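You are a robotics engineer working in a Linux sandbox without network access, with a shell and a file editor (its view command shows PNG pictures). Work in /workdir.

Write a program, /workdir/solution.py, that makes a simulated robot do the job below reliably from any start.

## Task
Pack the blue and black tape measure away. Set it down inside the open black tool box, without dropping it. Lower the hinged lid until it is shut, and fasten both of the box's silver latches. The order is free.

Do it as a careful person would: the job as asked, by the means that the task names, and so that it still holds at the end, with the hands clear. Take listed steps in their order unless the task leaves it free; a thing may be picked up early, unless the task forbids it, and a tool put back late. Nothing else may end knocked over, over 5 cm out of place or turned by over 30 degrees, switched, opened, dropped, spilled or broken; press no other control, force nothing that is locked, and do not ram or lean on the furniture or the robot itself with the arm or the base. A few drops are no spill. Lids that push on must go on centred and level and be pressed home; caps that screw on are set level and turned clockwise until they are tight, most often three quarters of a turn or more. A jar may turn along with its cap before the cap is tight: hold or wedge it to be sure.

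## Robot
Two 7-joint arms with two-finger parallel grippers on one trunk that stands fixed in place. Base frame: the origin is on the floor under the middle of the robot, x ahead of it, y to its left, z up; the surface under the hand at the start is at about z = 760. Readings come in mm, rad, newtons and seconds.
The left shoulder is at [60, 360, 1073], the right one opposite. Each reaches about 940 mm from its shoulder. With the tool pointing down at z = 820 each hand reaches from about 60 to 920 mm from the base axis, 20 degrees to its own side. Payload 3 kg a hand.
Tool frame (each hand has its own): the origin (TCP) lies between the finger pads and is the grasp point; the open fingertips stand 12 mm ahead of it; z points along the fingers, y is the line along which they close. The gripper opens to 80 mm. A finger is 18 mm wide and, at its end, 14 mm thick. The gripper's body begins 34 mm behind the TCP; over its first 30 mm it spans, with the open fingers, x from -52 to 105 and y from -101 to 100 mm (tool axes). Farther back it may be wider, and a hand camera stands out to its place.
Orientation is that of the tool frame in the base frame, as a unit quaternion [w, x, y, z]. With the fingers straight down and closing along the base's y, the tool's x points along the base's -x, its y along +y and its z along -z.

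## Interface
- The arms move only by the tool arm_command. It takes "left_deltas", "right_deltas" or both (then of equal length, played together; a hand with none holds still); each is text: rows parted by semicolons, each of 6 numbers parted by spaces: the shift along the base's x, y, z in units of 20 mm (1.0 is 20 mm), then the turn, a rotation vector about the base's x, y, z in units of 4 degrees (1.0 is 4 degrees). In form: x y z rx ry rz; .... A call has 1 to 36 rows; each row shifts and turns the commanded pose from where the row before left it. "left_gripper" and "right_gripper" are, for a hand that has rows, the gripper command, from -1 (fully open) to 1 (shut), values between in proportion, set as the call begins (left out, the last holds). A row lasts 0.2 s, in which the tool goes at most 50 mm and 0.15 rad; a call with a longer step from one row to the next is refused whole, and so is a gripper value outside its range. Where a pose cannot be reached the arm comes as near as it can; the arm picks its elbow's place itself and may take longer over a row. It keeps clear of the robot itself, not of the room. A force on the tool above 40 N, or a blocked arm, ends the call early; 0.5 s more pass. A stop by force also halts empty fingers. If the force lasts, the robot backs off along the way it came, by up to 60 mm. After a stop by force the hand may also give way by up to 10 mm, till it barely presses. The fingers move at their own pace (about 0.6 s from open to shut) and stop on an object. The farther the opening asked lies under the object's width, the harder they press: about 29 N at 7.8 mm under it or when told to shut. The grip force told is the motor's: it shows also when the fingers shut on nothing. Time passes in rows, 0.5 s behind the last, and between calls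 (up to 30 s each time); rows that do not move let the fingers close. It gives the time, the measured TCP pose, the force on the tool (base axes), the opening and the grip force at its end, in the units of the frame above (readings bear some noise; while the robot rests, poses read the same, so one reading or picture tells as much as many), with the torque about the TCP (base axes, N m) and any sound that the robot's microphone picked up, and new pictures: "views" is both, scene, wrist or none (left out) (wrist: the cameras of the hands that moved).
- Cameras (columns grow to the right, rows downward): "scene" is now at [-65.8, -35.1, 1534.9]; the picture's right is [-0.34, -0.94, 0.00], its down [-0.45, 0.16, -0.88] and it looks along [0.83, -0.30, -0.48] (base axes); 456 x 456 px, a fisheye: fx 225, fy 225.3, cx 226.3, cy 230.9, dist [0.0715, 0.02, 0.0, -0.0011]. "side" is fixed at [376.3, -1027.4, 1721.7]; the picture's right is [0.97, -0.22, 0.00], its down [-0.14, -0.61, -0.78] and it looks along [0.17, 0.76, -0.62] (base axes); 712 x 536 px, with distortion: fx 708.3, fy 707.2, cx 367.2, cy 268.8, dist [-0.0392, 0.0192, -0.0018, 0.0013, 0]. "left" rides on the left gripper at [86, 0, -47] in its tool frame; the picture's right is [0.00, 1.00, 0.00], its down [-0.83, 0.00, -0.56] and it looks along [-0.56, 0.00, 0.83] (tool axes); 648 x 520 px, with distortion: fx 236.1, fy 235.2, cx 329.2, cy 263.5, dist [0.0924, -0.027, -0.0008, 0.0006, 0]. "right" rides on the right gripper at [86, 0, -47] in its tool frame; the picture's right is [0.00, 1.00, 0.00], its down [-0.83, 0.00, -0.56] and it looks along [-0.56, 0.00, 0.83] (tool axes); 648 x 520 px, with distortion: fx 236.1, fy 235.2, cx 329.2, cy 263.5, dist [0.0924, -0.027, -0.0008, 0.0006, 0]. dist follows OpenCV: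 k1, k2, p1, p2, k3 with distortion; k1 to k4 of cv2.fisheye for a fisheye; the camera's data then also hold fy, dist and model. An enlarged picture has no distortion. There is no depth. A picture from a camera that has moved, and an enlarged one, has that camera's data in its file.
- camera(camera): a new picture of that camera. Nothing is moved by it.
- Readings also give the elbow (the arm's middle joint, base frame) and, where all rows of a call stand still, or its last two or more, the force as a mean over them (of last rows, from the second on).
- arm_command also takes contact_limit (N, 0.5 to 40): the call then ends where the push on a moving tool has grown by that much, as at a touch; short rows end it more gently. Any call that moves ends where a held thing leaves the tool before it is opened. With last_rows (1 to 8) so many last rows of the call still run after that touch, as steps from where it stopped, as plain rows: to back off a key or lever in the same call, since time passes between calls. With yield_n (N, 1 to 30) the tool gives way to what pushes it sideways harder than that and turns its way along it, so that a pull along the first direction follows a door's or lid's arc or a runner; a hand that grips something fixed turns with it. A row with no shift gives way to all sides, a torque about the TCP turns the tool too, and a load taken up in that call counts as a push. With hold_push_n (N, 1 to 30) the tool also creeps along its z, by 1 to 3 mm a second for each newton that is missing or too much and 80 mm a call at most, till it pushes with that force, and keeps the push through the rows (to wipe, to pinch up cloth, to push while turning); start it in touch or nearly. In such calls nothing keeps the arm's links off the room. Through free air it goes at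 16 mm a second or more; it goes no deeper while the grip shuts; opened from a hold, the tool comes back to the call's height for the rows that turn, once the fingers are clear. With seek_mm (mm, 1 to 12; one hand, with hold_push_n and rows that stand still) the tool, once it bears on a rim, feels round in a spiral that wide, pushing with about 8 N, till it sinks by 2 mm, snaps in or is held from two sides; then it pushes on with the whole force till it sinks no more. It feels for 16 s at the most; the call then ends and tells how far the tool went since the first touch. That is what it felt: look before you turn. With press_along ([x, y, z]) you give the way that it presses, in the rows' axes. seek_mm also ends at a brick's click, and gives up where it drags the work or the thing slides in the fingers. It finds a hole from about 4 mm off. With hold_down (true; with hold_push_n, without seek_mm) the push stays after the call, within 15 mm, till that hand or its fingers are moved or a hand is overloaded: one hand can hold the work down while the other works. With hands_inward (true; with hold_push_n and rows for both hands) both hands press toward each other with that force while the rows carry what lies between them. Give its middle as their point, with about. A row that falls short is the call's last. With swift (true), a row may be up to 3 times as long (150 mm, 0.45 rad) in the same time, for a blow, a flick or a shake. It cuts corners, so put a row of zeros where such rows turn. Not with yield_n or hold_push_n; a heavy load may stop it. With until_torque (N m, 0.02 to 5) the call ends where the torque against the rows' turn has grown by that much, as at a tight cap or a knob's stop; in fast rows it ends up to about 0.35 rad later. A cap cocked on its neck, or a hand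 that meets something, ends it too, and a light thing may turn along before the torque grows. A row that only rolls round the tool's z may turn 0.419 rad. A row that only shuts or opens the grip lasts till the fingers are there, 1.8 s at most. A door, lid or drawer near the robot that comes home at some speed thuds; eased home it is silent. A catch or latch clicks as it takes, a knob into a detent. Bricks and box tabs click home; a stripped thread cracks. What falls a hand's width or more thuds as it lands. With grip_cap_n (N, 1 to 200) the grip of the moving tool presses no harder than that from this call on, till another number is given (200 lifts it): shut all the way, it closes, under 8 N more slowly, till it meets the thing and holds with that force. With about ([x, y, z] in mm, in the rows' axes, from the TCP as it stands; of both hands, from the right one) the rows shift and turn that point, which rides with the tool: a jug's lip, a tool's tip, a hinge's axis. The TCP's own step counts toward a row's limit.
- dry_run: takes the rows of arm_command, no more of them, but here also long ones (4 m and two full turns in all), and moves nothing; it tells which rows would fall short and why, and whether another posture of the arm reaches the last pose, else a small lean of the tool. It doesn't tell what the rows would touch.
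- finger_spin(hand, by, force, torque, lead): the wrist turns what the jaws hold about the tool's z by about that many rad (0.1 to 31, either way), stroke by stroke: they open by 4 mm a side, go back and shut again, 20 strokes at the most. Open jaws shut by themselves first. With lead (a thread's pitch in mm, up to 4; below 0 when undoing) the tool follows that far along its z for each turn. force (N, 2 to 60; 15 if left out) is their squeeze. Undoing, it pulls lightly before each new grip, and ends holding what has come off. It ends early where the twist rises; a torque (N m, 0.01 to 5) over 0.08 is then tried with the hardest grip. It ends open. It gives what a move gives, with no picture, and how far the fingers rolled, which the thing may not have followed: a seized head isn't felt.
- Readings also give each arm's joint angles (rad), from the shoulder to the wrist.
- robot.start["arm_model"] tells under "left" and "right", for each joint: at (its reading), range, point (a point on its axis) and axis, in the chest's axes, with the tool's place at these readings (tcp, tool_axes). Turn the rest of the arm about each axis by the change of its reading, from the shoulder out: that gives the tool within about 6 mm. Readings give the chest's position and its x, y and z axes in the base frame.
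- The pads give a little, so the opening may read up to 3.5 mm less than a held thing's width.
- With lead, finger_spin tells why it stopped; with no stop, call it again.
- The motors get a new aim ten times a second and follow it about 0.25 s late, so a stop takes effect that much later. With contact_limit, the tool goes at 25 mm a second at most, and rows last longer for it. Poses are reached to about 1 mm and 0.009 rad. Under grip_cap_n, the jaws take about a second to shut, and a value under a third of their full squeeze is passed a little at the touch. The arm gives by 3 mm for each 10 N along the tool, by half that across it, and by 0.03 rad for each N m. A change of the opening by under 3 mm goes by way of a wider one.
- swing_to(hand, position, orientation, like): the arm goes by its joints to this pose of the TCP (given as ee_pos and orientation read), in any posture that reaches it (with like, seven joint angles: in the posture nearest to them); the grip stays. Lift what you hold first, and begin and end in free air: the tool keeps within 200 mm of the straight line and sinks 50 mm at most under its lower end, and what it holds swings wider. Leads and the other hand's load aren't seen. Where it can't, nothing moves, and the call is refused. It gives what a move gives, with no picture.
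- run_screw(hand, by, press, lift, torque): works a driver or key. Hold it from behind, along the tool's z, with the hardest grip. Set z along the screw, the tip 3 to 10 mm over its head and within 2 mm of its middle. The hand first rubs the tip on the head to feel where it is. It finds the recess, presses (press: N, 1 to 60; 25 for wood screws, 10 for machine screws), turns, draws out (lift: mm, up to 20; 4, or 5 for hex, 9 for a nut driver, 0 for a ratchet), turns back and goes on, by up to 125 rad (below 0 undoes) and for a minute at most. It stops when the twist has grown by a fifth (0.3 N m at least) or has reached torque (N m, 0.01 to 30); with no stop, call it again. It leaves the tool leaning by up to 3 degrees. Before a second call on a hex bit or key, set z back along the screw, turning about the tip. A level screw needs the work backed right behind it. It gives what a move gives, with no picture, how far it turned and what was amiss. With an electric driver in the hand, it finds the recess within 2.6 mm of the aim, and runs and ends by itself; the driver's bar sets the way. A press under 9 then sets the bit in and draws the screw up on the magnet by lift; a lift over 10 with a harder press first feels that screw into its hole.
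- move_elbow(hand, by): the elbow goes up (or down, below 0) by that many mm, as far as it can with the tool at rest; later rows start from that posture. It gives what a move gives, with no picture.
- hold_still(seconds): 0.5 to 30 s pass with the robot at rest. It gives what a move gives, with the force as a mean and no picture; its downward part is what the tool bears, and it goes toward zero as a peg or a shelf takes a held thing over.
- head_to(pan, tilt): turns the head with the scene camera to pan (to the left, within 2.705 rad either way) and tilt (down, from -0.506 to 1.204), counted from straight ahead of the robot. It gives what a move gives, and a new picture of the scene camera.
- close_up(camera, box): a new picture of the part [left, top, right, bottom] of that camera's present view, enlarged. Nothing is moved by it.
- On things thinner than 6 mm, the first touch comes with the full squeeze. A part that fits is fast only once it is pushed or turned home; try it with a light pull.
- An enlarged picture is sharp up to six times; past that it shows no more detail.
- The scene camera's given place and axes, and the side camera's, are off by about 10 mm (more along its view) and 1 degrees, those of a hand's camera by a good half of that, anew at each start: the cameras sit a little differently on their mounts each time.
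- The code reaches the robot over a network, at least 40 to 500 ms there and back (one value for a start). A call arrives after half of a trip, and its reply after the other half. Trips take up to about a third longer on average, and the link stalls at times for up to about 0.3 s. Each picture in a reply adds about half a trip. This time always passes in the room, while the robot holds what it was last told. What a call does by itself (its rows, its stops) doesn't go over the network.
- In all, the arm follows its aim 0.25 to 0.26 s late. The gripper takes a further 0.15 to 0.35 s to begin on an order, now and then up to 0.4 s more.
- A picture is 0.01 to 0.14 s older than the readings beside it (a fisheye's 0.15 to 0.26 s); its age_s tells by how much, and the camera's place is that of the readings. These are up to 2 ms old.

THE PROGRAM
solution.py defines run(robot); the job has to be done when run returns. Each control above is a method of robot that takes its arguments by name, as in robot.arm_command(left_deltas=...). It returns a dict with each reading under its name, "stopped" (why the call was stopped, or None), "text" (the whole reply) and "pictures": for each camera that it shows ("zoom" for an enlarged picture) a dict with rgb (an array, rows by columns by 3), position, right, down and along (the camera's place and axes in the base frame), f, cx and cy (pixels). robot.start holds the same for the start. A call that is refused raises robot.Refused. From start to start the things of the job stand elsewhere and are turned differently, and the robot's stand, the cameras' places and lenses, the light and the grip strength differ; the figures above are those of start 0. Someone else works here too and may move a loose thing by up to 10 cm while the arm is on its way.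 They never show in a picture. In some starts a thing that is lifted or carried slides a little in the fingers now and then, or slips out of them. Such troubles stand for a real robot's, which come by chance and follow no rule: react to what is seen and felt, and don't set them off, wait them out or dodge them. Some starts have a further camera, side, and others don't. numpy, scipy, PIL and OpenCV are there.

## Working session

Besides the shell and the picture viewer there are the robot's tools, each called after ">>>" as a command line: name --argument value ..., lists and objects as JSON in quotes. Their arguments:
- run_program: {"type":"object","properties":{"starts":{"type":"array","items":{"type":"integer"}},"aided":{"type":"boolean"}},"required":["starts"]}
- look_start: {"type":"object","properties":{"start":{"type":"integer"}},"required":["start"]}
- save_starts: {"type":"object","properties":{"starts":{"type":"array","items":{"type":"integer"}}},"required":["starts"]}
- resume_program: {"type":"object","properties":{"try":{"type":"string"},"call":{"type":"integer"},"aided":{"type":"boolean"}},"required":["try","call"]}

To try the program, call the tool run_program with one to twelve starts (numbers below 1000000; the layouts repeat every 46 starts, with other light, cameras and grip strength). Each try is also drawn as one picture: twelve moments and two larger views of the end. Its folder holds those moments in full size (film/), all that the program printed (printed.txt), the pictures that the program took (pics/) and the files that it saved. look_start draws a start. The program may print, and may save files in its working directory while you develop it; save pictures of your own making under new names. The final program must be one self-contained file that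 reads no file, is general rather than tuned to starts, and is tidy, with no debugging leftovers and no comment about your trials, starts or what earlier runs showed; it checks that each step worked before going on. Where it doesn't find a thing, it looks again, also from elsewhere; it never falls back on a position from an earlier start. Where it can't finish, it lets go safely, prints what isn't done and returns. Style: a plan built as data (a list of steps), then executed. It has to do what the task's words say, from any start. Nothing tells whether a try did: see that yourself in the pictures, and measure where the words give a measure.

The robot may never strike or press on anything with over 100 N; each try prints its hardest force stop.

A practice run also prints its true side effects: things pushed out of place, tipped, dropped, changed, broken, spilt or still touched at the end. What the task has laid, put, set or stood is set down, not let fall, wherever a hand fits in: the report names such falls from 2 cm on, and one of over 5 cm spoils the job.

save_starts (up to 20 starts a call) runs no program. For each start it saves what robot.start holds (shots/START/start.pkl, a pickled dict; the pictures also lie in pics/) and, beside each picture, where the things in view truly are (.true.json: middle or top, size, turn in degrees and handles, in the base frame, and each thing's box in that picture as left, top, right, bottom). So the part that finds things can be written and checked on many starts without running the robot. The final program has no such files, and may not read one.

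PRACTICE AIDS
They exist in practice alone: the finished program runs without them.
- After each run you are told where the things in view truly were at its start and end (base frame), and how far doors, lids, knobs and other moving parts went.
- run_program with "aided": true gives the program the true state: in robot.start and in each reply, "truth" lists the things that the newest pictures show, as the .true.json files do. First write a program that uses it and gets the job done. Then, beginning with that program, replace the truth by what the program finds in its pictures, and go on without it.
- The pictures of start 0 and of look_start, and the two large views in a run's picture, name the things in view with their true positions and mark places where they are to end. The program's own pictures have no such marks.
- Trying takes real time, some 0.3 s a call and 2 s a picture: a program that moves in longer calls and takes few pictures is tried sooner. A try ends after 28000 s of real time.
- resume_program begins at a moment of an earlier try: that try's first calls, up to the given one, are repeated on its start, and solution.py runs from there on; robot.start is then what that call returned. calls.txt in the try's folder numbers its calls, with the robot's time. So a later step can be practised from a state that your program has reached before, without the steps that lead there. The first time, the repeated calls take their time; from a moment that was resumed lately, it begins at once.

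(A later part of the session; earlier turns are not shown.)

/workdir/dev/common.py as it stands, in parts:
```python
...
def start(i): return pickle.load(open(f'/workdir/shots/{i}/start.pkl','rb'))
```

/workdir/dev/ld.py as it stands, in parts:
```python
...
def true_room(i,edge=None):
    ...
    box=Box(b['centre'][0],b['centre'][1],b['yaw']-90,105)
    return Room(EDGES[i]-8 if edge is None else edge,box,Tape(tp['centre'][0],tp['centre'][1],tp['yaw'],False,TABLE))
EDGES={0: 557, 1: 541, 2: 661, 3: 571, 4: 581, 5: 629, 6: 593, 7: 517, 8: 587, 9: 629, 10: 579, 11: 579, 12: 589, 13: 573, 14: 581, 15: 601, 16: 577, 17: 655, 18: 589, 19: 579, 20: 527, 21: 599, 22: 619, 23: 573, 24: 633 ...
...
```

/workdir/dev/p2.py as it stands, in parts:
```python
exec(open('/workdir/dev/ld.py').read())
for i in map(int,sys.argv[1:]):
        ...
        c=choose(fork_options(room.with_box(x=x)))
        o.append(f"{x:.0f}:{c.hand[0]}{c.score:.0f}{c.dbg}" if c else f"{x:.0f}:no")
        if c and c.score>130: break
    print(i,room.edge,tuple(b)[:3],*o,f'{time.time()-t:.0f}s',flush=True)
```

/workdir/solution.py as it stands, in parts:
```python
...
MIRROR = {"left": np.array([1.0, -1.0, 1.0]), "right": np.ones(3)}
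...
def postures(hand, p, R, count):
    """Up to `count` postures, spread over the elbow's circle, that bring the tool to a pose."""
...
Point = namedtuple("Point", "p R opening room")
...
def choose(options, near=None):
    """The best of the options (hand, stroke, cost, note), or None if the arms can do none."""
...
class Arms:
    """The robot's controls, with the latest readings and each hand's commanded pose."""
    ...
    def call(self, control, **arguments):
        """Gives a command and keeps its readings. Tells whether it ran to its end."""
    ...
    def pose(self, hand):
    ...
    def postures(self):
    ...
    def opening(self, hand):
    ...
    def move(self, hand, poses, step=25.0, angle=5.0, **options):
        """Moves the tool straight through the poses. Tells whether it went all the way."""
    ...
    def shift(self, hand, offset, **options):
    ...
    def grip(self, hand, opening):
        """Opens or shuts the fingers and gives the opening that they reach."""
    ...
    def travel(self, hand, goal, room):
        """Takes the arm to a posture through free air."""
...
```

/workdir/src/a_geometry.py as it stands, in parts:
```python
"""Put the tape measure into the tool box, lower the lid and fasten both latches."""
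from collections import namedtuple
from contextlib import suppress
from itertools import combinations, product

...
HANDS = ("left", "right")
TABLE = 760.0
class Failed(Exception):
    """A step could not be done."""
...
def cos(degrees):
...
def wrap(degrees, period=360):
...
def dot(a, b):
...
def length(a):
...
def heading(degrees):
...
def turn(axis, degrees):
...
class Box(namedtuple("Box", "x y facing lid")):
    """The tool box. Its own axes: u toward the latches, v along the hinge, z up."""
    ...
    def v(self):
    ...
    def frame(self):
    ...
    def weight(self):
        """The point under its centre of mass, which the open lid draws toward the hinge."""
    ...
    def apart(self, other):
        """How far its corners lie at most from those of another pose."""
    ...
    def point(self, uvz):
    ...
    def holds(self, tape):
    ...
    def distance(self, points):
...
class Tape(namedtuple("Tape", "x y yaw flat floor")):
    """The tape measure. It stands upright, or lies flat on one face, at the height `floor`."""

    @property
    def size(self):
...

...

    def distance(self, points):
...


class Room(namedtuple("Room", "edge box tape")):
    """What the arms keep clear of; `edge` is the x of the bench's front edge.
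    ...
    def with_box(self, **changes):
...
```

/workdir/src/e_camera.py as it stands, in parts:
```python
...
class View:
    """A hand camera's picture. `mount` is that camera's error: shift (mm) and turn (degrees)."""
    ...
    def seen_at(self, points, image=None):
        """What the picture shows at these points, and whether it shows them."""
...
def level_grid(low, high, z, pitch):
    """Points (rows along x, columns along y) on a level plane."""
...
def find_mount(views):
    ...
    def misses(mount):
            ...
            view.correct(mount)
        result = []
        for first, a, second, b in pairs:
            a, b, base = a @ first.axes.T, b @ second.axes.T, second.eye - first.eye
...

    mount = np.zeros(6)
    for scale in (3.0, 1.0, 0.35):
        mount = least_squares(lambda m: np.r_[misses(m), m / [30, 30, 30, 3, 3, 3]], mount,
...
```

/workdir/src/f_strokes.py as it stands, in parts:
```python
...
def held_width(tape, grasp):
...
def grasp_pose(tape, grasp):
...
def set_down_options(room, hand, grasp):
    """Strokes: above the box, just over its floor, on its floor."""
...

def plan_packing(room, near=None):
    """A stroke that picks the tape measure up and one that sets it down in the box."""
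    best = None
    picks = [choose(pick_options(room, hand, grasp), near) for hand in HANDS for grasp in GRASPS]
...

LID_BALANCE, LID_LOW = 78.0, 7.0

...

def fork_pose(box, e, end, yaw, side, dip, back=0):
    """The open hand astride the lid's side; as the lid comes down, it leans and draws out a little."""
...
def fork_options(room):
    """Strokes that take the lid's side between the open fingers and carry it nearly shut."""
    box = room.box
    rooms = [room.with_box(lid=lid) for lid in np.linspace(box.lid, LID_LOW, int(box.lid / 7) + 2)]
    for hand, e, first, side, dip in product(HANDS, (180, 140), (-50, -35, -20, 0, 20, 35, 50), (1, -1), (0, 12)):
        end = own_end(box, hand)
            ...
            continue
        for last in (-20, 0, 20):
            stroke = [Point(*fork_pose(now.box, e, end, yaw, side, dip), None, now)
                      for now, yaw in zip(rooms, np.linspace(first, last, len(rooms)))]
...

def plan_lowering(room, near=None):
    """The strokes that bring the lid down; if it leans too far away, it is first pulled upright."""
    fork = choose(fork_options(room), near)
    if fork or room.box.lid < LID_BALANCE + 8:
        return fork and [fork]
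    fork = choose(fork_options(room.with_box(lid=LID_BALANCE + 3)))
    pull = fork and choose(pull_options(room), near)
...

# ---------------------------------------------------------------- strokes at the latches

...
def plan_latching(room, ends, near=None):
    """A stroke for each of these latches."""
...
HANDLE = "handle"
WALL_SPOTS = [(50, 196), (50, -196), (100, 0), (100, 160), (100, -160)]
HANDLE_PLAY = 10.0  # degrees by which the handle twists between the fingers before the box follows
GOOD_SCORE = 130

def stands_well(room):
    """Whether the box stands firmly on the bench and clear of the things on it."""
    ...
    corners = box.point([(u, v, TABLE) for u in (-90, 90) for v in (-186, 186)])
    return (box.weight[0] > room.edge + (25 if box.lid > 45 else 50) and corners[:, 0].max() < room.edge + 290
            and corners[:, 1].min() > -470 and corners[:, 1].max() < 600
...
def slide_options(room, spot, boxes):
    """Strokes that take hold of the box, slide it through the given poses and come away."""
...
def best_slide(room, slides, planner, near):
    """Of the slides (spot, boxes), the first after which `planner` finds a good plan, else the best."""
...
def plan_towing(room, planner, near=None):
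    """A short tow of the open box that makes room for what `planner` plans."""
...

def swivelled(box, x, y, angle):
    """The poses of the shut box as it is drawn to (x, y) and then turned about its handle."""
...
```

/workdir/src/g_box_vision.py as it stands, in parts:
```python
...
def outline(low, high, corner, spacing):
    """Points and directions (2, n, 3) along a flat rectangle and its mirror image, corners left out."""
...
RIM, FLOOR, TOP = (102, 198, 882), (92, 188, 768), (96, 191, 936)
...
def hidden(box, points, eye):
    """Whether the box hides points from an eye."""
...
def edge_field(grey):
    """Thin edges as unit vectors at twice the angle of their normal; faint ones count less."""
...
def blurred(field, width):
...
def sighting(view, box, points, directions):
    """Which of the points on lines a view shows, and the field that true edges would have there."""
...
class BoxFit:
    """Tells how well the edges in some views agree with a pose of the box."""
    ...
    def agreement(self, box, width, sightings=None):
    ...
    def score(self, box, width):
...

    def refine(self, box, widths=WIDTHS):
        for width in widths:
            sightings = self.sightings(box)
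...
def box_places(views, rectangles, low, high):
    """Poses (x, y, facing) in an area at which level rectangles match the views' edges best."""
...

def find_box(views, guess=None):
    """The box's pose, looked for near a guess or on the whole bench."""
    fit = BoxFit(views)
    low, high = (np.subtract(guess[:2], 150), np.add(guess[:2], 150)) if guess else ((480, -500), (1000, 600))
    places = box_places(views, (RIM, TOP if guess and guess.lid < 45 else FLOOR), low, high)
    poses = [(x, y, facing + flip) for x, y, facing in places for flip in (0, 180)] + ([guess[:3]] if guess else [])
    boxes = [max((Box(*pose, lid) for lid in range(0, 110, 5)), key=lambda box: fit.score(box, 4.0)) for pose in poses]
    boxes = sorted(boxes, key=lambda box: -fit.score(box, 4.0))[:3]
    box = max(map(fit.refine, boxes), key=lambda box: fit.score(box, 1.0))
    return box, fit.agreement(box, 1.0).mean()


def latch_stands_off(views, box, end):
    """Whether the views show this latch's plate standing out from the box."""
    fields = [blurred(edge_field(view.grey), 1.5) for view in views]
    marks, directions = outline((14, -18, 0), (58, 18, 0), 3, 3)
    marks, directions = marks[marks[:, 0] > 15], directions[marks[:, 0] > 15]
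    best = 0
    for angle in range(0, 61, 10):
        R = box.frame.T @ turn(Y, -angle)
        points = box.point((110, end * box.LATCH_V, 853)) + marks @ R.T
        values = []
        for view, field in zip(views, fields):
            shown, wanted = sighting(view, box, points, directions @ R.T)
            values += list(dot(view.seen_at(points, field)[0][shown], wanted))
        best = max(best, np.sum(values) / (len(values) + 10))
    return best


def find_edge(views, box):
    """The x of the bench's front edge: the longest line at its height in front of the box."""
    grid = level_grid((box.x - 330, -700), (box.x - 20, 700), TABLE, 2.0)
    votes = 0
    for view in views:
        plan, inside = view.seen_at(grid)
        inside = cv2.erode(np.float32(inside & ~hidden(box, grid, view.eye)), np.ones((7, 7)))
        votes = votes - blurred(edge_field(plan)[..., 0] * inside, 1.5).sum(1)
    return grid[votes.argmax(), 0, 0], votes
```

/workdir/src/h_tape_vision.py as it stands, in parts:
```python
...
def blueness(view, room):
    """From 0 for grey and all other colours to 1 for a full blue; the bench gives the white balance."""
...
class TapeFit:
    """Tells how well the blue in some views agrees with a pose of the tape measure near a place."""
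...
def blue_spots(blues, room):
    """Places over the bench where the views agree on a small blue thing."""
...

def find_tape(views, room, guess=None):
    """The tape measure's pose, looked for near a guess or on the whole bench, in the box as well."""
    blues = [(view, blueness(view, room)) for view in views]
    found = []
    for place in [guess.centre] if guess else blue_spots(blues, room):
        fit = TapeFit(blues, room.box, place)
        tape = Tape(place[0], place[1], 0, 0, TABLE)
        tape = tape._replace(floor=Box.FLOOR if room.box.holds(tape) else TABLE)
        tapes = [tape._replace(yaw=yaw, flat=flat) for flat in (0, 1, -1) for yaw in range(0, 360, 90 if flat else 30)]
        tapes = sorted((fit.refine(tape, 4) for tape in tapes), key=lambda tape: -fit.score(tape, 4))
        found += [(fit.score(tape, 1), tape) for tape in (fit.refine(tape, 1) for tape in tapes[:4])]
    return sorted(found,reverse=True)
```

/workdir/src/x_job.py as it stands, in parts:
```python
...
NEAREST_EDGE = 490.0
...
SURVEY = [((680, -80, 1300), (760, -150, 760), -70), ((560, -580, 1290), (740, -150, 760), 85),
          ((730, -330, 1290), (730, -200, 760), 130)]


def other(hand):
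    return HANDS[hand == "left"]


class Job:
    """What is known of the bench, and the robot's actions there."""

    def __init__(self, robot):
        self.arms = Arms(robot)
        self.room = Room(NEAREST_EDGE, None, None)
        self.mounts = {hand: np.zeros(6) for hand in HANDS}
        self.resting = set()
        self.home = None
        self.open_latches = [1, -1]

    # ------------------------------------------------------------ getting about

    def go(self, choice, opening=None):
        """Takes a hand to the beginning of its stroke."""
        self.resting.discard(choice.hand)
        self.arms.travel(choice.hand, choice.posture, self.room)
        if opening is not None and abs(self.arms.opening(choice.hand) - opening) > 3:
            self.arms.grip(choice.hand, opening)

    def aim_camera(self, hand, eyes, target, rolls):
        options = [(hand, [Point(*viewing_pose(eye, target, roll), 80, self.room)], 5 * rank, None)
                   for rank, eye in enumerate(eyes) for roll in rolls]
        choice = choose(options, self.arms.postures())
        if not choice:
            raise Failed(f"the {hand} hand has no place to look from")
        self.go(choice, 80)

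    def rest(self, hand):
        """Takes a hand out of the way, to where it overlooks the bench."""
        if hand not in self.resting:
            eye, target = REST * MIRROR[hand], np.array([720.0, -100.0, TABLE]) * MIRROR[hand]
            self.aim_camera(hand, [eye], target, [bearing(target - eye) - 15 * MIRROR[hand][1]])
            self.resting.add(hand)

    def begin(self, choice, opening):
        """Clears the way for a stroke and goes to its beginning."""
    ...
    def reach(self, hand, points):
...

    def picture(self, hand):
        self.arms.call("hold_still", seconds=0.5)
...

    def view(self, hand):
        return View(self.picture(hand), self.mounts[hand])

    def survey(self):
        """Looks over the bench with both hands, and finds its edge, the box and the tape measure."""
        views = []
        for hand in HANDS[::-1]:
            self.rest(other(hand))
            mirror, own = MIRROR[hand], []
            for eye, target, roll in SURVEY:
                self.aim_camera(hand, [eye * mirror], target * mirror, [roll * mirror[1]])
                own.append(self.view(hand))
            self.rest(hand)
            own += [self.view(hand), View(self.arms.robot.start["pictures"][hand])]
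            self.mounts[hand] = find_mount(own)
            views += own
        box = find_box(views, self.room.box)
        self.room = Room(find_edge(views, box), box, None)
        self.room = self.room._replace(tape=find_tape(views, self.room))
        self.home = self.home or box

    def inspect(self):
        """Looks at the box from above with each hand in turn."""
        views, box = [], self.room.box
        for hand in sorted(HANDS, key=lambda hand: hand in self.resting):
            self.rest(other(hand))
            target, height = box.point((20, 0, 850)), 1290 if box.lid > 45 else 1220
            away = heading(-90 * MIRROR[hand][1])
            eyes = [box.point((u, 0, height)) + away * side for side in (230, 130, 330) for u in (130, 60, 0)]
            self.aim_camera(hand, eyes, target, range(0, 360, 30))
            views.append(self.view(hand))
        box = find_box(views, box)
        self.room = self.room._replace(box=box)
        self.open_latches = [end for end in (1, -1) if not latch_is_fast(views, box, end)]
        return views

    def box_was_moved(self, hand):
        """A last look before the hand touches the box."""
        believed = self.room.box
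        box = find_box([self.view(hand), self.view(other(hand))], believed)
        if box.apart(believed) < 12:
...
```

View /workdir/dev/out/a.png

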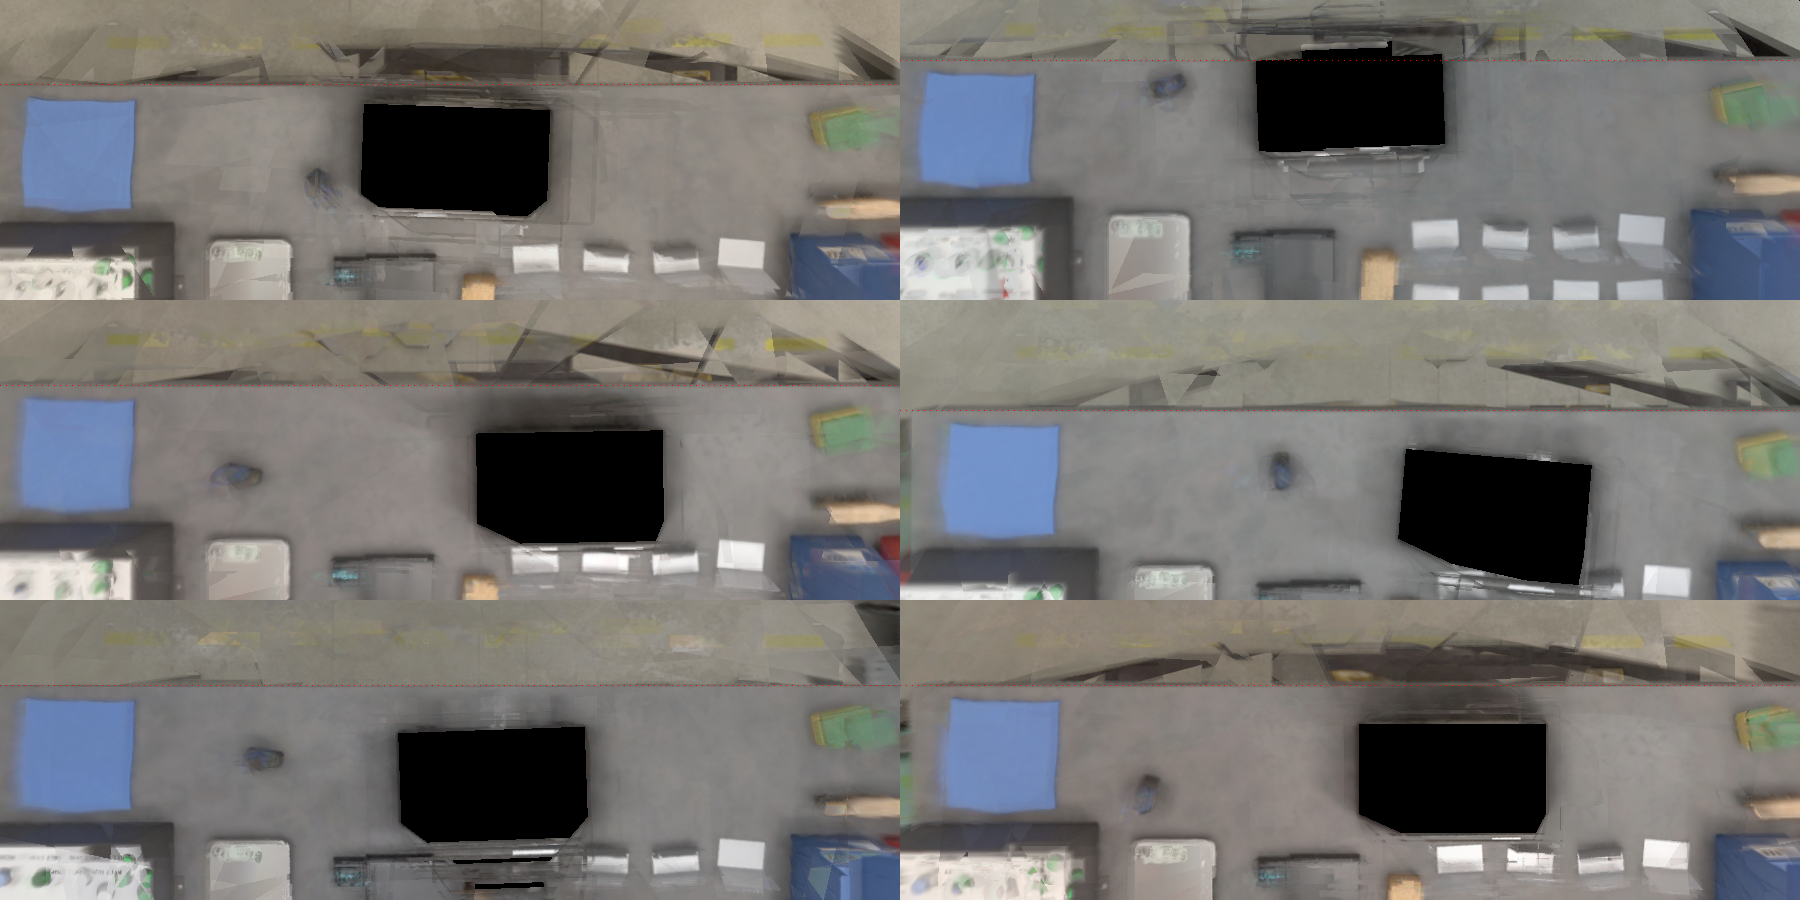

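```bash
cd /workdir; python3 - <<'E'
def edit(f,*pairs):
    s=open(f).read()
    for a,b in pairs:
        if isinstance(a,tuple): i=s.index(a[0]); j=s.index(a[1],i) if a[1] else len(s); s=s[:i]+b+s[j:]
        else: assert a in s,(f,a); s=s.replace(a,b)
    open(f,'w').write(s)
open('dev/ed.py','w').write('''def edit(f,*pairs):
    f='/workdir/'+f; s=open(f).read()
    for a,b in pairs:
        if isinstance(a,tuple): i=s.index(a[0]); j=s.index(a[1],i) if a[1] else len(s); s=s[:i]+b+s[j:]
        else: assert a in s,(f,a); s=s.replace(a,b)
    open(f,'w').write(s)
''')
edit('src/e_camera.py',
 (("    mount = np.zeros(6)\n    for scale",None),'''    mount, limits = np.zeros(6), np.array([25, 25, 25, 3, 3, 3])
    plausible = np.abs(misses(mount)) < 20
    for scale in (3.0, 1.0, 0.35):
        mount = least_squares(lambda m: np.r_[misses(m)[plausible], m / limits], mount, bounds=(-limits, limits),
                              loss="cauchy", f_scale=scale).x
    if (np.abs(misses(mount)) < 0.6).sum() < 80:
        raise Failed("the pictures of the bench agree too little")
    return mount


'''),
 ("        result = []\n","        result = [[]]\n"))
edit('src/g_box_vision.py',
 (("def find_box(",None),'''def find_box(views, guess=None):
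    """The box's pose, looked for near a guess or on the whole bench; None if it is not to be seen."""
    fit = BoxFit(views)
    low, high = (np.subtract(guess[:2], 160), np.add(guess[:2], 160)) if guess else ((480, -500), (1000, 600))
    places = box_places(views, (RIM, TOP if guess and guess.lid < 45 else FLOOR), low, high)
    poses = [(x, y, facing + flip) for x, y, facing in places for flip in (0, 180)]
    if guess:
        poses = [pose for pose in poses if cos(pose[2] - guess.facing) > 0.5] + [guess[:3]]
    boxes = [max((Box(*pose, lid) for lid in range(0, 110, 7)), key=lambda box: fit.score(box, 4.0)) for pose in poses]
    boxes = sorted(boxes, key=lambda box: -fit.score(box, 4.0))[:2] + [guess] * bool(guess)
    box = max(map(fit.refine, boxes), key=lambda box: fit.score(box, 1.0))
    if fit.agreement(box, 1.0).mean() < 0.27:
        return None
    return box._replace(lid=0) if box.lid < 4 else box


def latch_stands_off(views, box, end):
    """Whether the views show the outline of this latch's plate standing out from the box."""
    fields = [blurred(edge_field(view.grey), 1.5) for view in views]
    marks, directions = outline((58, -18, 0), (14, 18, 0), 3, 3)
    marks, directions = marks[marks[:, 0] > 15], directions[marks[:, 0] > 15]
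    for rise in range(0, 61, 10):
        R = box.frame.T @ turn(Y, -rise)
        points, values = box.point((110, end * box.LATCH_V, 853)) + marks @ R.T, []
        for view, field in zip(views, fields):
            shown, wanted = sighting(view, box, points, directions @ R.T)
            values += list(dot(view.seen_at(points, field)[0][shown], wanted))
        if sum(values) > 0.38 * (len(values) + 10):
            return True
    return False


def find_edge(views, box):
    """The x of the bench's front edge: the longest line at its height in front of the box's middle."""
    grid = level_grid((box.x - 330, -700), (box.x - 20, 700), TABLE, 2.0)
    votes = 0
    for view in views:
        plan, inside = view.seen_at(grid, np.float32(view.rgb) + 8)
        inside = cv2.erode(np.float32(inside & ~hidden(box, grid, view.eye)), np.ones((7, 7)))
        for image in (plan.mean(-1), 100 * plan[..., 2] / plan[..., 0]):
            votes = votes - blurred(edge_field(image)[..., 0] * inside, 1.5).sum(1)
    return grid[votes.argmax(), 0, 0]


'''.replace("outline((58, -18, 0), (14, 18, 0)","outline((14, -18, 0), (58, 18, 0)")),
 ("def refine(self, box, widths=WIDTHS):\n        for width in widths:","def refine(self, box):\n        for width in self.WIDTHS:"))
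edit('src/h_tape_vision.py',
 (("def find_tape(",None),'''def find_tape(views, room, guess=None):
    """The tape measure's pose, looked for near a guess or on the whole bench; None if it is not to be seen."""
    blues = [(view, blueness(view, room)) for view in views]
    places = blue_spots(blues, room)
    if guess:
        places = [guess.centre] + [place for place in places if length(place - guess.centre) < 150]
    best, best_score = None, 0.3
    for place in places:
        fit = TapeFit(blues, room.box, place)
        tape = Tape(place[0], place[1], 0, 0, TABLE)
        tape = tape._replace(floor=Box.FLOOR if room.box.holds(tape) else TABLE)
        tapes = [tape._replace(yaw=yaw, flat=flat) for flat in (0, 1, -1) for yaw in range(0, 360, 90 if flat else 30)]
        tapes = sorted((fit.refine(tape, 4) for tape in tapes), key=lambda tape: -fit.score(tape, 4))
        for tape in (fit.refine(tape, 1) for tape in tapes[:4] + [guess] * bool(guess)):
            if fit.score(tape, 1) > best_score:
                best, best_score = tape, fit.score(tape, 1)
        if best_score > 0.4:
            break
    return best


'''))
edit('src/a_geometry.py',('It stands upright, or lies flat on one face, at the height `floor`.','It stands upright, or lies on one face (`flat` is 1 or -1), at the height `floor`.'))
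edit('src/f_strokes.py',
 (("def plan_packing","    best = None"),'''def set_back_options(room, hand, grasp):
    """The same strokes to a free place on the bench, at or near where the tape measure stood."""
    bare, width = room._replace(tape=None), held_width(room.tape, grasp)
    for dx, dy, flip in product((0, -60), (0, -80, 80), (0, 180)):
        tape = Tape(room.tape.x + dx, room.tape.y + dy, room.tape.yaw + flip, room.tape.flat, TABLE)
        if room.box.distance(tape.centre) > 55 and tape.x > room.edge + 45:
            p, R = grasp_pose(tape, grasp)
            stroke = [Point(p + 110 * Z, R, width, bare), Point(p + 25 * Z, R, width, bare), Point(p, R, 80, bare)]
            yield hand, stroke, np.hypot(dx, dy) / 4, tape


def plan_packing(room, near=None):
    """A stroke that picks the tape measure up and one that sets it down in the box."""
'''),
 (("LID_BALANCE, LID_LOW","def fork_pose"),'''LAST_GAP = 26.0  # between the lid and the rim, at the lower finger, when the lid has been carried down


'''),
 ('''    rooms = [room.with_box(lid=lid) for lid in np.linspace(box.lid, LID_LOW, int(box.lid / 7) + 2)]
''',''),
 ('''        for last in (-20, 0, 20):
''','''        rooms = [room.with_box(lid=lid) for lid in np.linspace(box.lid, np.degrees(LAST_GAP / e), int(box.lid / 7) + 2)]
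        for last in (-20, 0, 20):
'''),
 (("def plan_lowering","# ---------------------------------------------------------------- strokes at the latches"),'''def plan_lowering(room, near=None):
    fork = choose(fork_options(room), near)
    return fork and [fork]


'''),
 ('HANDLE_PLAY = 10.0  # degrees by which the handle twists between the fingers before the box follows\n',''),
 ("(box.weight[0] > room.edge + (25 if box.lid > 45 else 50) and corners","(box.weight[0] > room.edge + 25 and box.x > room.edge + 50 and corners"),
 (("def swivelled",None),'''def swivelled(box, x, goal):
    """The poses of the shut box as it is drawn to the depth x, turned about its handle and slid to a goal.

    The fingers twist on the handle; the slide at the end lets the box catch up with them.
    """
    angle = wrap(goal.facing - box.facing)
    y = box.y if length(goal.centre - (x, box.y, 0)) > 35 or abs(angle) < 10 else goal.y + np.copysign(35, box.y - goal.y)
    turns = np.linspace(0, angle, int(abs(angle) / 15) + 2)
    return [box] + [box._replace(x=x, y=y, facing=box.facing + turned) for turned in turns] + [goal]


def plan_swivelling(room, planner, near=None):
    """A slide of the shut box by its handle that makes room for what `planner` plans."""
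    box = room.box
    moves = product((0, 30, -30, 60, -60, 90, -90, 120, -120, 150, -150), (0, -60, 60), (room.edge + 70, box.x + 50))
    goals = [Box(x, box.y + dy, box.facing + angle, 0)
             for angle, dy, x in sorted(moves, key=lambda move: abs(move[0]) + abs(move[1]) / 2)]
    slides = ((HANDLE, swivelled(box, goal.x, goal)) for goal in goals if cos(goal.facing) < 0.3)
    return best_slide(room, slides, planner, near)


def plan_return(room, home, near=None):
    """A slide of the shut box by its handle to where it stood, or as near as the arms reach."""
    for short, x in product((0, 15), (room.box.x, room.edge + 70)):
        boxes = swivelled(room.box, x, home._replace(x=home.x - short, lid=0))
        if all(stands_well(room._replace(box=box)) for box in boxes[2:-2]):
            slide = choose(slide_options(room, HANDLE, boxes), near)
            if slide:
                return slide
    return None


'''))
edit('src/x_job.py',
 (("class Job:","    def aim_camera"),'''class Job:
    """What is known of the bench, and the robot's actions there."""

    def __init__(self, robot):
        self.arms = Arms(robot)
        self.room = Room(NEAREST_EDGE, None, None)
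        self.mounts = {}
        self.resting = set()
        self.detours = cycle(DETOURS)
        self.home = None  # where the box belongs
        self.box_seen = False  # whether the box has been looked at since it was last touched
        self.box_dragged = False
        self.held = None
        self.clicked, self.fastened = set(), set()

    def packed(self):
        return bool(self.room.tape) and self.room.box.holds(self.room.tape)

    def shut(self):
        return self.box_seen and self.packed() and self.room.box.lid == 0

    def box_is_home(self):
        box, home = self.room.box, self.home
        return not box or (length(box.centre - home.centre) < 25 and abs(wrap(box.facing - home.facing)) < 12)

    # ------------------------------------------------------------ getting about

    def go(self, choice, opening=None):
        """Takes a hand to the beginning of its stroke."""
        self.resting.discard(choice.hand)
        self.arms.travel(choice.hand, choice.posture, self.room)
        if opening is not None and abs(self.arms.opening(choice.hand) - opening) > 3:
            self.arms.grip(choice.hand, opening)

'''),
 ('''(730, -200, 760), 130)]
''','''(730, -200, 760), 130)]
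# After a look has failed, the next one is taken from this far aside.
DETOURS = np.array([(-50, 60, 20), (40, -70, 0), (-80, -40, 40), (0, 0, 0)], float)
# The hand that holds the tape measure, its grasp, and the tape measure as it stood.
Held = namedtuple("Held", "hand grasp tape")
'''),
 ("def begin(self, choice, opening):","def begin(self, choice, opening=None):"),
 (("    def picture(self, hand):",None),'''    def view(self, hand):
        self.arms.call("hold_still", seconds=0.5)
        return View(self.arms.ask("camera", camera=hand)["pictures"][hand], self.mounts.get(hand, np.zeros(6)))

    def not_seen(self, thing):
        self.aside = next(self.detours)
        return Failed(f"the {thing} was not seen")

    def note_box(self, box):
        """Takes in a new pose of the box. If someone else has moved it, it belongs where they put it."""
        believed = self.room.box
        if not believed:
            self.home = box
        elif not self.box_dragged and length(box.centre - believed.centre) > 20:
            self.home = Box(*np.add(self.home, np.subtract(box, believed)))
        self.room = self.room._replace(box=box)
        self.box_seen, self.box_dragged = True, False

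    def survey(self):
        """Looks over the bench with both hands, and finds its edge, the box and the tape measure."""
        views, aside = [], self.aside
        self.aside = next(self.detours)
        for hand in HANDS[::-1]:
            self.rest(other(hand))
            mirror, own = MIRROR[hand], []
            for eye, target, roll in SURVEY:
                self.aim_camera(hand, [(eye + aside) * mirror, eye * mirror], target * mirror, [roll * mirror[1]])
                own.append(self.view(hand))
            self.rest(hand)
            own.append(self.view(hand))
            if hand not in self.mounts:
                own.append(View(self.arms.robot.start["pictures"][hand]))
                self.mounts[hand] = find_mount(own)
            views += own
        box = find_box(views, self.room.box)
        if not box:
            raise Failed("the tool box was not seen")
        self.note_box(box)
        self.room = self.room._replace(edge=find_edge(views, box))
        self.room = self.room._replace(tape=find_tape(views, self.room))
        if not self.room.tape:
            raise Failed("the tape measure was not seen")

    def inspect(self):
        """Looks at the box from above with each hand in turn: where it stands, its lid and its latches."""
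        views, box = [], self.room.box
        for hand in sorted(HANDS, key=lambda hand: hand in self.resting):
            self.rest(other(hand))
            target, height = box.point((20, 0, 850)), 1290 if box.lid > 45 else 1220
            away = heading(-90 * MIRROR[hand][1])
            eyes = [box.point((u, 0, height)) + away * side + self.aside for side in (230, 130, 330) for u in (130, 60, 0)]
            self.aim_camera(hand, eyes, target, range(0, 360, 30))
            views.append(self.view(hand))
        box = find_box(views, box)
        if not box:
            self.aside = next(self.detours)
            raise Failed("the tool box was not seen")
        self.note_box(box)
        self.clicked = {end for end in self.clicked if box.lid == 0 and not latch_stands_off(views, box, end)}
        self.fastened = set(self.clicked)

    def box_was_moved(self, hand):
        """A last look before the hand touches the box."""
        believed = self.room.box
        box = find_box([self.view(hand), self.view(other(hand))], believed)
        if box and box.apart(believed) < 10:
            return False
        if box:
            self.note_box(box._replace(lid=believed.lid))
        self.box_seen = bool(self.held)
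        return True

    def find_tape_again(self, hand, guess):
        tape = find_tape([self.view(hand)], self.room, guess)
        self.room = self.room._replace(tape=tape)
        return tape

    # ------------------------------------------------------------ the box as a whole

    def slide_box(self, slide):
        """Pinches the handle or a wall, takes the box along the stroke and lets go."""
        if not slide:
            raise Failed("no way was found to slide the box")
        hand, stroke, width = slide.hand, slide.stroke, 22 if slide.note[0] == HANDLE else 4
        self.begin(slide, stroke[0].opening)
        if self.box_was_moved(hand):
            return
        self.box_seen = False
        self.reach(hand, stroke[1:2])
        self.box_dragged = True
        held = abs(self.arms.grip(hand, 0) - width) < 8 and self.arms.move(hand, stroke[2:-1], step=8, angle=2.5)
        self.arms.grip(hand, stroke[0].opening)
        self.arms.shift(hand, -65 * self.arms.aim[hand][1][:, 2])
        here = self.arms.aim[hand]
        nearest = min(stroke[1:-1], key=lambda point: length(point.p - here[0]) + 100 * np.abs(point.R - here[1]).max())
        self.room = self.room._replace(box=(stroke[-1] if held else nearest).room.box)
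        if not held:
            raise Failed("the hand lost its hold on the box")

    def put_box_back(self):
        self.slide_box(plan_return(self.room, self.home, self.arms.postures()))

    # ------------------------------------------------------------ the tape measure

    def still_holds(self):
        hand, grasp, tape = self.held
        return self.arms.opening(hand) > held_width(tape, grasp) - 12

    def pick_up_tape(self):
        near, believed = self.arms.postures(), self.room.tape
        plan = plan_packing(self.room, near)
        if not plan:
            return self.slide_box(plan_towing(self.room, plan_packing, near))
        pick = plan[0]
        hand = pick.hand
        self.begin(pick, 80)
        tape = self.find_tape_again(hand, believed)
        if (not tape or tape.flat != believed.flat or length(tape.centre - believed.centre) > 6
                or abs(wrap(tape.yaw - believed.yaw, 180)) > 8):
            return
        stroke = [point._replace(p=point.p + tape.centre - believed.centre) for point in pick.stroke]
        self.room = self.room._replace(tape=None)
        self.reach(hand, stroke[1:3])
        if abs(self.arms.grip(hand, 0) - held_width(tape, pick.note)) > 7:
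            self.arms.grip(hand, 80)
            self.arms.move(hand, stroke[1::-1])
            raise Failed("the fingers did not close on the tape measure")
        self.held = Held(hand, pick.note, tape)
        if not self.arms.move(hand, stroke[3:], step=15) or not self.still_holds():
            raise Failed("the tape measure did not come up with the hand")

    def pack_tape(self):
        hand, grasp, tape = self.held
        put = choose(set_down_options(self.room._replace(tape=tape), hand, grasp), self.arms.postures())
        if not put:
            return self.set_tape_back()
        self.begin(put)
        if not self.box_was_moved(hand):
            self.set_tape_down(put)

    def set_tape_back(self):
        hand, grasp, tape = self.held
        put = choose(set_back_options(self.room._replace(tape=tape), hand, grasp), self.arms.postures())
        if not put:
            raise Failed("no place was found for the tape measure")
        self.begin(put)
        self.set_tape_down(put)

    def set_tape_down(self, put):
        """Lowers the tape measure till it bears, lets go, and looks how it stands."""
        hand, (above, near, down) = put.hand, put.stroke
        self.reach(hand, [near])
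        for _ in range(3):
            self.arms.move(hand, [(down.p - 10 * Z, down.R)], step=2, contact_limit=3)
            height = self.arms.pose(hand)[0][2] - down.p[2]
            if height < 4:
                break
        if height > 18 or not self.still_holds():
            self.arms.move(hand, [near, above], step=15)
            raise Failed("the tape measure did not come down on the floor")
        self.arms.grip(hand, down.opening)
        self.held = None
        self.arms.move(hand, [above], step=15)
        self.find_tape_again(hand, put.note)

    # ------------------------------------------------------------ the lid

    def lower_lid(self):
        near = self.arms.postures()
        plan = plan_lowering(self.room, near)
        if not plan:
            return self.slide_box(plan_towing(self.room, plan_lowering, near))
        fork = plan[0]
        hand, stroke = fork.hand, fork.stroke
        self.begin(fork, 80)
        if self.box_was_moved(hand):
            return
        self.box_seen = False
        self.reach(hand, stroke[1:2])
        if not self.arms.move(hand, stroke[2:-1], step=12, angle=3):
            here = self.arms.aim[hand][0]
            passed = int(np.argmin([length(point.p - here) for point in stroke[1:-1]]))
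            self.arms.move(hand, stroke[passed::-1], step=12, angle=3)
            raise Failed("the lid did not come down with the hand")
        self.ease_lid_home(hand, self.room.box.v * fork.note)
        self.room = self.room.with_box(lid=0)

    def ease_lid_home(self, hand, outward):
        """The lid rests on the fingertip, which feels its way down past the edge of the rim."""
        clicks = self.arms.clicks
        self.arms.shift(hand, 6 * outward, step=2)
        lowest = self.arms.aim[hand][0][2] - (LAST_GAP - 5)
        for _ in range(8):
            drop = self.arms.aim[hand][0][2] - lowest
            if self.arms.shift(hand, -drop * Z, step=0.8, contact_limit=2.5) or self.arms.clicks > clicks:
                break
            self.arms.shift(hand, 3 * outward + 2 * Z, step=1)
        self.arms.shift(hand, 10 * outward + 2 * Z, step=2)
        self.arms.shift(hand, 40 * outward)

    # ------------------------------------------------------------ the latches

    def fasten_latches(self):
        near, ends = self.arms.postures(), sorted({1, -1} - self.fastened)
        plan = plan_latching(self.room, ends, near)
        if not plan:
            return self.slide_box(plan_swivelling(self.room, lambda room: plan_latching(room, ends), near))
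        for latch in plan:
            hand, stroke, clicks = latch.hand, latch.stroke, self.arms.clicks
            self.begin(latch, 80)
            if self.box_was_moved(hand):
                return
            self.box_seen = False
            self.arms.grip(hand, 0)
            self.reach(hand, stroke[1:2])
            if self.arms.move(hand, stroke[2:5], contact_limit=10):
                self.arms.move(hand, stroke[5:6], step=2, contact_limit=6)
            else:
                self.arms.shift(hand, 45 * self.room.box.u)
            self.arms.move(hand, stroke[6:])
            if self.arms.clicks > clicks:
                self.clicked.add(latch.note)

    # ------------------------------------------------------------ mishaps and the end

    def take_stock(self):
        """After a step has failed: what is no longer known for sure."""
        if self.held and not self.still_holds():
            self.held = None
        self.box_seen = bool(self.held)

    def clear_hands(self):
        if self.held:
            self.set_tape_back()
        for hand in HANDS:
            self.rest(hand)


# Each time, the first step is taken that is ready, not done and has tries left; a mishap thus leads back.
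Step = namedtuple("Step", "name act ready done tries")
PLAN = [
    Step("find the tool box and the tape measure", Job.survey,
         lambda job: True, lambda job: job.room.tape or job.held, 5),
    Step("see how the box stands", Job.inspect,
         lambda job: job.room.box, lambda job: job.box_seen, 5),
    Step("pick the tape measure up", Job.pick_up_tape,
         lambda job: job.box_seen and job.room.tape, lambda job: job.held or job.packed(), 10),
    Step("set the tape measure down in the box", Job.pack_tape,
         lambda job: job.held, Job.packed, 8),
    Step("lower the lid", Job.lower_lid,
         lambda job: job.box_seen and job.packed(), lambda job: job.packed() and job.room.box.lid == 0, 8),
    Step("fasten both latches", Job.fasten_latches,
         Job.shut, lambda job: len(job.fastened) == 2, 10),
    Step("put the box back in its place", Job.put_box_back,
         Job.shut, Job.box_is_home, 5),
    Step("take the hands clear", Job.clear_hands,
         lambda job: True, lambda job: len(job.resting) == 2 and not job.held, 3),
]


def run(robot):
    job = Job(robot)
    misses = Counter()
    while steps := [step for step in PLAN if misses[step] < step.tries and step.ready(job) and not step.done(job)]:
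        step = steps[0]
        try:
            step.act(job)
        except Failed as failure:
            print(f"Could not {step.name}: {failure}.")
            job.take_stock()
        misses[step] += not step.done(job)
    for step in PLAN:
        if not step.done(job):
            print(f"Not done: {step.name}.")
'''),
 ('''    def not_seen(self, thing):
        self.aside = next(self.detours)
        return Failed(f"the {thing} was not seen")

''',''),
 ("        self.detours = cycle(DETOURS)\n","        self.aside, self.detours = np.zeros(3), cycle(DETOURS)\n"))
edit('src/a_geometry.py',("from collections import namedtuple","from collections import Counter, namedtuple"),("combinations, product","combinations, cycle, product"))
E
cat > dev/aid.py <<'E'

# ======== DEV: logging (and truth for comparison where the run is aided)
import pickle,time as _t,inspect as _I
np.set_printoptions(precision=1,suppress=True,linewidth=170)
T={}; LOG=[]; JOB=[]; DET=[]; _print=print
def det(*a): DET.append(' '.join(map(str,a)))
def print(*a): det(*a); _print(*a)
def _note(r):
    for x in r.get('truth') or []: T[x['name']]=x
def tbox(): b=T['tool box']; return Box(b['centre'][0],b['centre'][1],b['yaw']-90,T['tool box lid']['now'])
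def ttape():
    b=T['tape measure']; return Tape(b['centre'][0],b['centre'][1],b['yaw'],int(b['tilt']>45),b['foot_top_z'][0])
def tstate():
    if 'tool box' not in T: return ''
    b=tbox(); t=T.get('tape measure',{})
    return f"box {b.x:.0f},{b.y:.0f},{b.facing:.0f} lid {b.lid} L{T['left tool box latch']['now']} R{T['right tool box latch']['now']} tape {t.get('centre')} {t.get('yaw')}/{t.get('tilt')}"
_ask=Arms.ask; NC=[0]
def ask(self,c,**k):
    NC[0]+=1
    try: r=_ask(self,c,**k)
    except Refusal as e: det('   REFUSED',str(e)[:200]); raise
    _note(r)
    if c=='arm_command' or r.get('stopped') or r.get('heard'):
        h='left' if 'left_deltas' in k or k.get('hand')=='left' else 'right'
        det(f"   #{NC[0]} {r['time_s']:.0f} {c[:3]} {h[0]} {np.array(r[h+'_ee_pos'])} F{np.array(r[h+'_wrist_force'])} op {r[h+'_opening']} cl={k.get('contact_limit','')} {(r['stopped'] or '')[:120]} {r.get('heard') or ''}")
        if r.get('heard') and 'click' not in str(r['heard']): _print('HEARD',r['time_s'],r['heard'])
    return r
Arms.ask=ask
_vinit=View.__init__
def vinit(self,picture,mount=np.zeros(6)): _vinit(self,picture,mount); self.picture=picture; self.mount=mount
View.__init__=vinit
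_corr=View.correct
def corr(self,m): _corr(self,m); self.mount=m
View.correct=corr
def _log(kind,views,res,*a):
    LOG.append(dict(kind=kind,who=_I.stack()[2].function,res=res and tuple(res),views=[(v.picture,v.mount) for v in views],args=[tuple(x) if isinstance(x,(Box,Tape)) else (x.edge,tuple(x.box),x.tape and tuple(x.tape)) if isinstance(x,Room) else x for x in a],truth=dict(T)))
_fm,_fb,_ft,_fe,_ls=find_mount,find_box,find_tape,find_edge,latch_stands_off
def find_mount(v): m=_fm(v); det(' mount',m); return m
def find_edge(v,b): m=_fe(v,b); det(' edge',m); return m
def latch_stands_off(v,b,e): m=_ls(v,b,e); det(' latch off',e,m); return m
def find_box(views,guess=None):
    b=_fb(views,guess); _log('box',views,b,guess); e=''
    if b and 'tool box' in T:
        t=tbox(); e=np.array([b.x-t.x,b.y-t.y,wrap(b.facing-t.facing),b.lid-t.lid])
        if b.apart(t)>8: _print('BOXERR',LOG[-1]['who'],len(LOG)-1,e)
    if not b: _print('NOBOX',LOG[-1]['who'],len(LOG)-1)
    det(' see box',len(LOG)-1,LOG[-1]['who'],b and np.array(b),'err',e,tstate()); return b
def find_tape(views,room,guess=None):
    b=_ft(views,room,guess); _log('tape',views,b,room,guess); e=''
    if b and 'tape measure' in T:
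        t=ttape(); e=np.array([b.x-t.x,b.y-t.y,wrap(b.yaw-t.yaw),abs(b.flat)-t.flat])
        if np.abs(e[:3]).max()>5: _print('TAPEERR',LOG[-1]['who'],len(LOG)-1,e)
    if not b: _print('NOTAPE',LOG[-1]['who'],len(LOG)-1)
    det(' see tape',len(LOG)-1,b and np.array(b),'err',e,tstate()); return b
SEQ=[]
for _n in ('pick_up_tape','pack_tape','lower_lid','fasten_latches','put_box_back','survey','slide_box','inspect','begin','set_tape_back','clear_hands'):
    def _w(f,n):
        def g(self,*a,**k):
            if n!='begin': SEQ.append(n[:4])
            det('*',n,f'#{NC[0]}',self.arms.reading['time_s'],*[(c.hand,round(c.score),c.dbg,str(np.array(c.note[1]) if n=='slide_box' else '')+str(c.note[0] if isinstance(c.note,tuple) and isinstance(c.note[1],Box) else np.array(c.note))) for c in a if isinstance(c,Choice)]); return f(self,*a,**k)
        return g
    setattr(Job,_n,_w(getattr(Job,_n),_n))
PLAN=[s._replace(act=getattr(Job,s.act.__name__)) for s in PLAN]
_run=run
def run(robot):
    _note(robot.start); t=_t.process_time()
    try: _run(robot)
    finally:
        print('cpu',round(_t.process_time()-t),' '.join(SEQ)); pickle.dump(LOG,open('log.pkl','wb')); open('detail.txt','w').write('\n'.join(DET)+'\n')
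E
cat > dev/mk.py <<'E'
import sys,glob
s=''.join(open(f).read().rstrip('\n')+'\n\n\n' for f in sorted(glob.glob('/workdir/src/[a-y]_*.py'))).rstrip('\n')+'\n'
if sys.argv[1:]!=['final']: s+=open('/workdir/dev/aid.py').read()
open('/workdir/solution.py','w').write(s)
E
python3 dev/mk.py dev; python3 -c "import solution"
cat > dev/p1.py <<'E'
exec(open('/workdir/dev/ld.py').read())
def d(room,c): b=c.note[1]; return f"[{c.hand[0]} {c.note[0]} d={b.x-room.box.x:.0f},{b.y-room.box.y:.0f},{b.facing-room.box.facing:.0f} {c.score:.0f}]"
for i in map(int,sys.argv[1:]):
    t=time.time(); room=true_room(i); o=[]; home=room.box
    pl=plan_packing(room)
    if not pl:
        c=plan_towing(room,plan_packing); o.append(d(room,c) if c else 'NOTOW')
        if c: room=room._replace(box=c.note[1]); pl=plan_packing(room)
    if pl: a,b=pl; o.append(f"{a.hand[0]}{tuple(map(int,a.note))}{a.score:.0f},{b.score:.0f}")
    o.append(f'{time.time()-t:.0f}s |'); t=time.time(); room=room._replace(tape=None)
    pl=plan_lowering(room)
    if not pl:
        c=plan_towing(room,plan_lowering); o.append(d(room,c) if c else 'NOTOW')
        if c: room=room._replace(box=c.note[1]); pl=plan_lowering(room)
    if pl: o.append(' '.join(f"{c.hand[0]}{c.score:.0f}" for c in pl))
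    o.append(f'{time.time()-t:.0f}s |'); t=time.time(); room=room.with_box(lid=0)
    pl=plan_latching(room,(1,-1))
    if not pl:
        c=plan_swivelling(room,lambda r:plan_latching(r,(1,-1))); o.append(d(room,c) if c else 'NOSLIDE')
        if c: room=room._replace(box=c.note[1]); pl=plan_latching(room,(1,-1))
    if pl: o.append(' '.join(f"{c.hand[0]}{c.score:.0f}" for c in pl))
    if room.box.apart(home)>20: c=plan_return(room,home); o.append('| '+(d(room,c) if c else 'NOBACK'))
    print(i,'A' if abs(true_room(i).box.facing)<90 else 'F',(' '.join(o)+f' {time.time()-t:.0f}s').replace(', ',','),flush=True)
E
sed -i 's/return Room(EDGES\[i\]-8 if edge is None else edge/return Room(min((520,570,620),key=lambda e:abs(e-EDGES[i]+8)) if edge is None else edge/' dev/ld.py
export OMP_NUM_THREADS=1 OPENBLAS_NUM_THREADS=1; python3 dev/p1.py $(seq 0 2 45) > /tmp/a.txt & python3 dev/p1.py $(seq 1 2 45) > /tmp/b.txt; wait; sort -n /tmp/a.txt /tmp/b.txt
```

```text
Still running in the background as job /tmp/bash_jobs.1000/22d5f23b37f3 (pid 4503).
```

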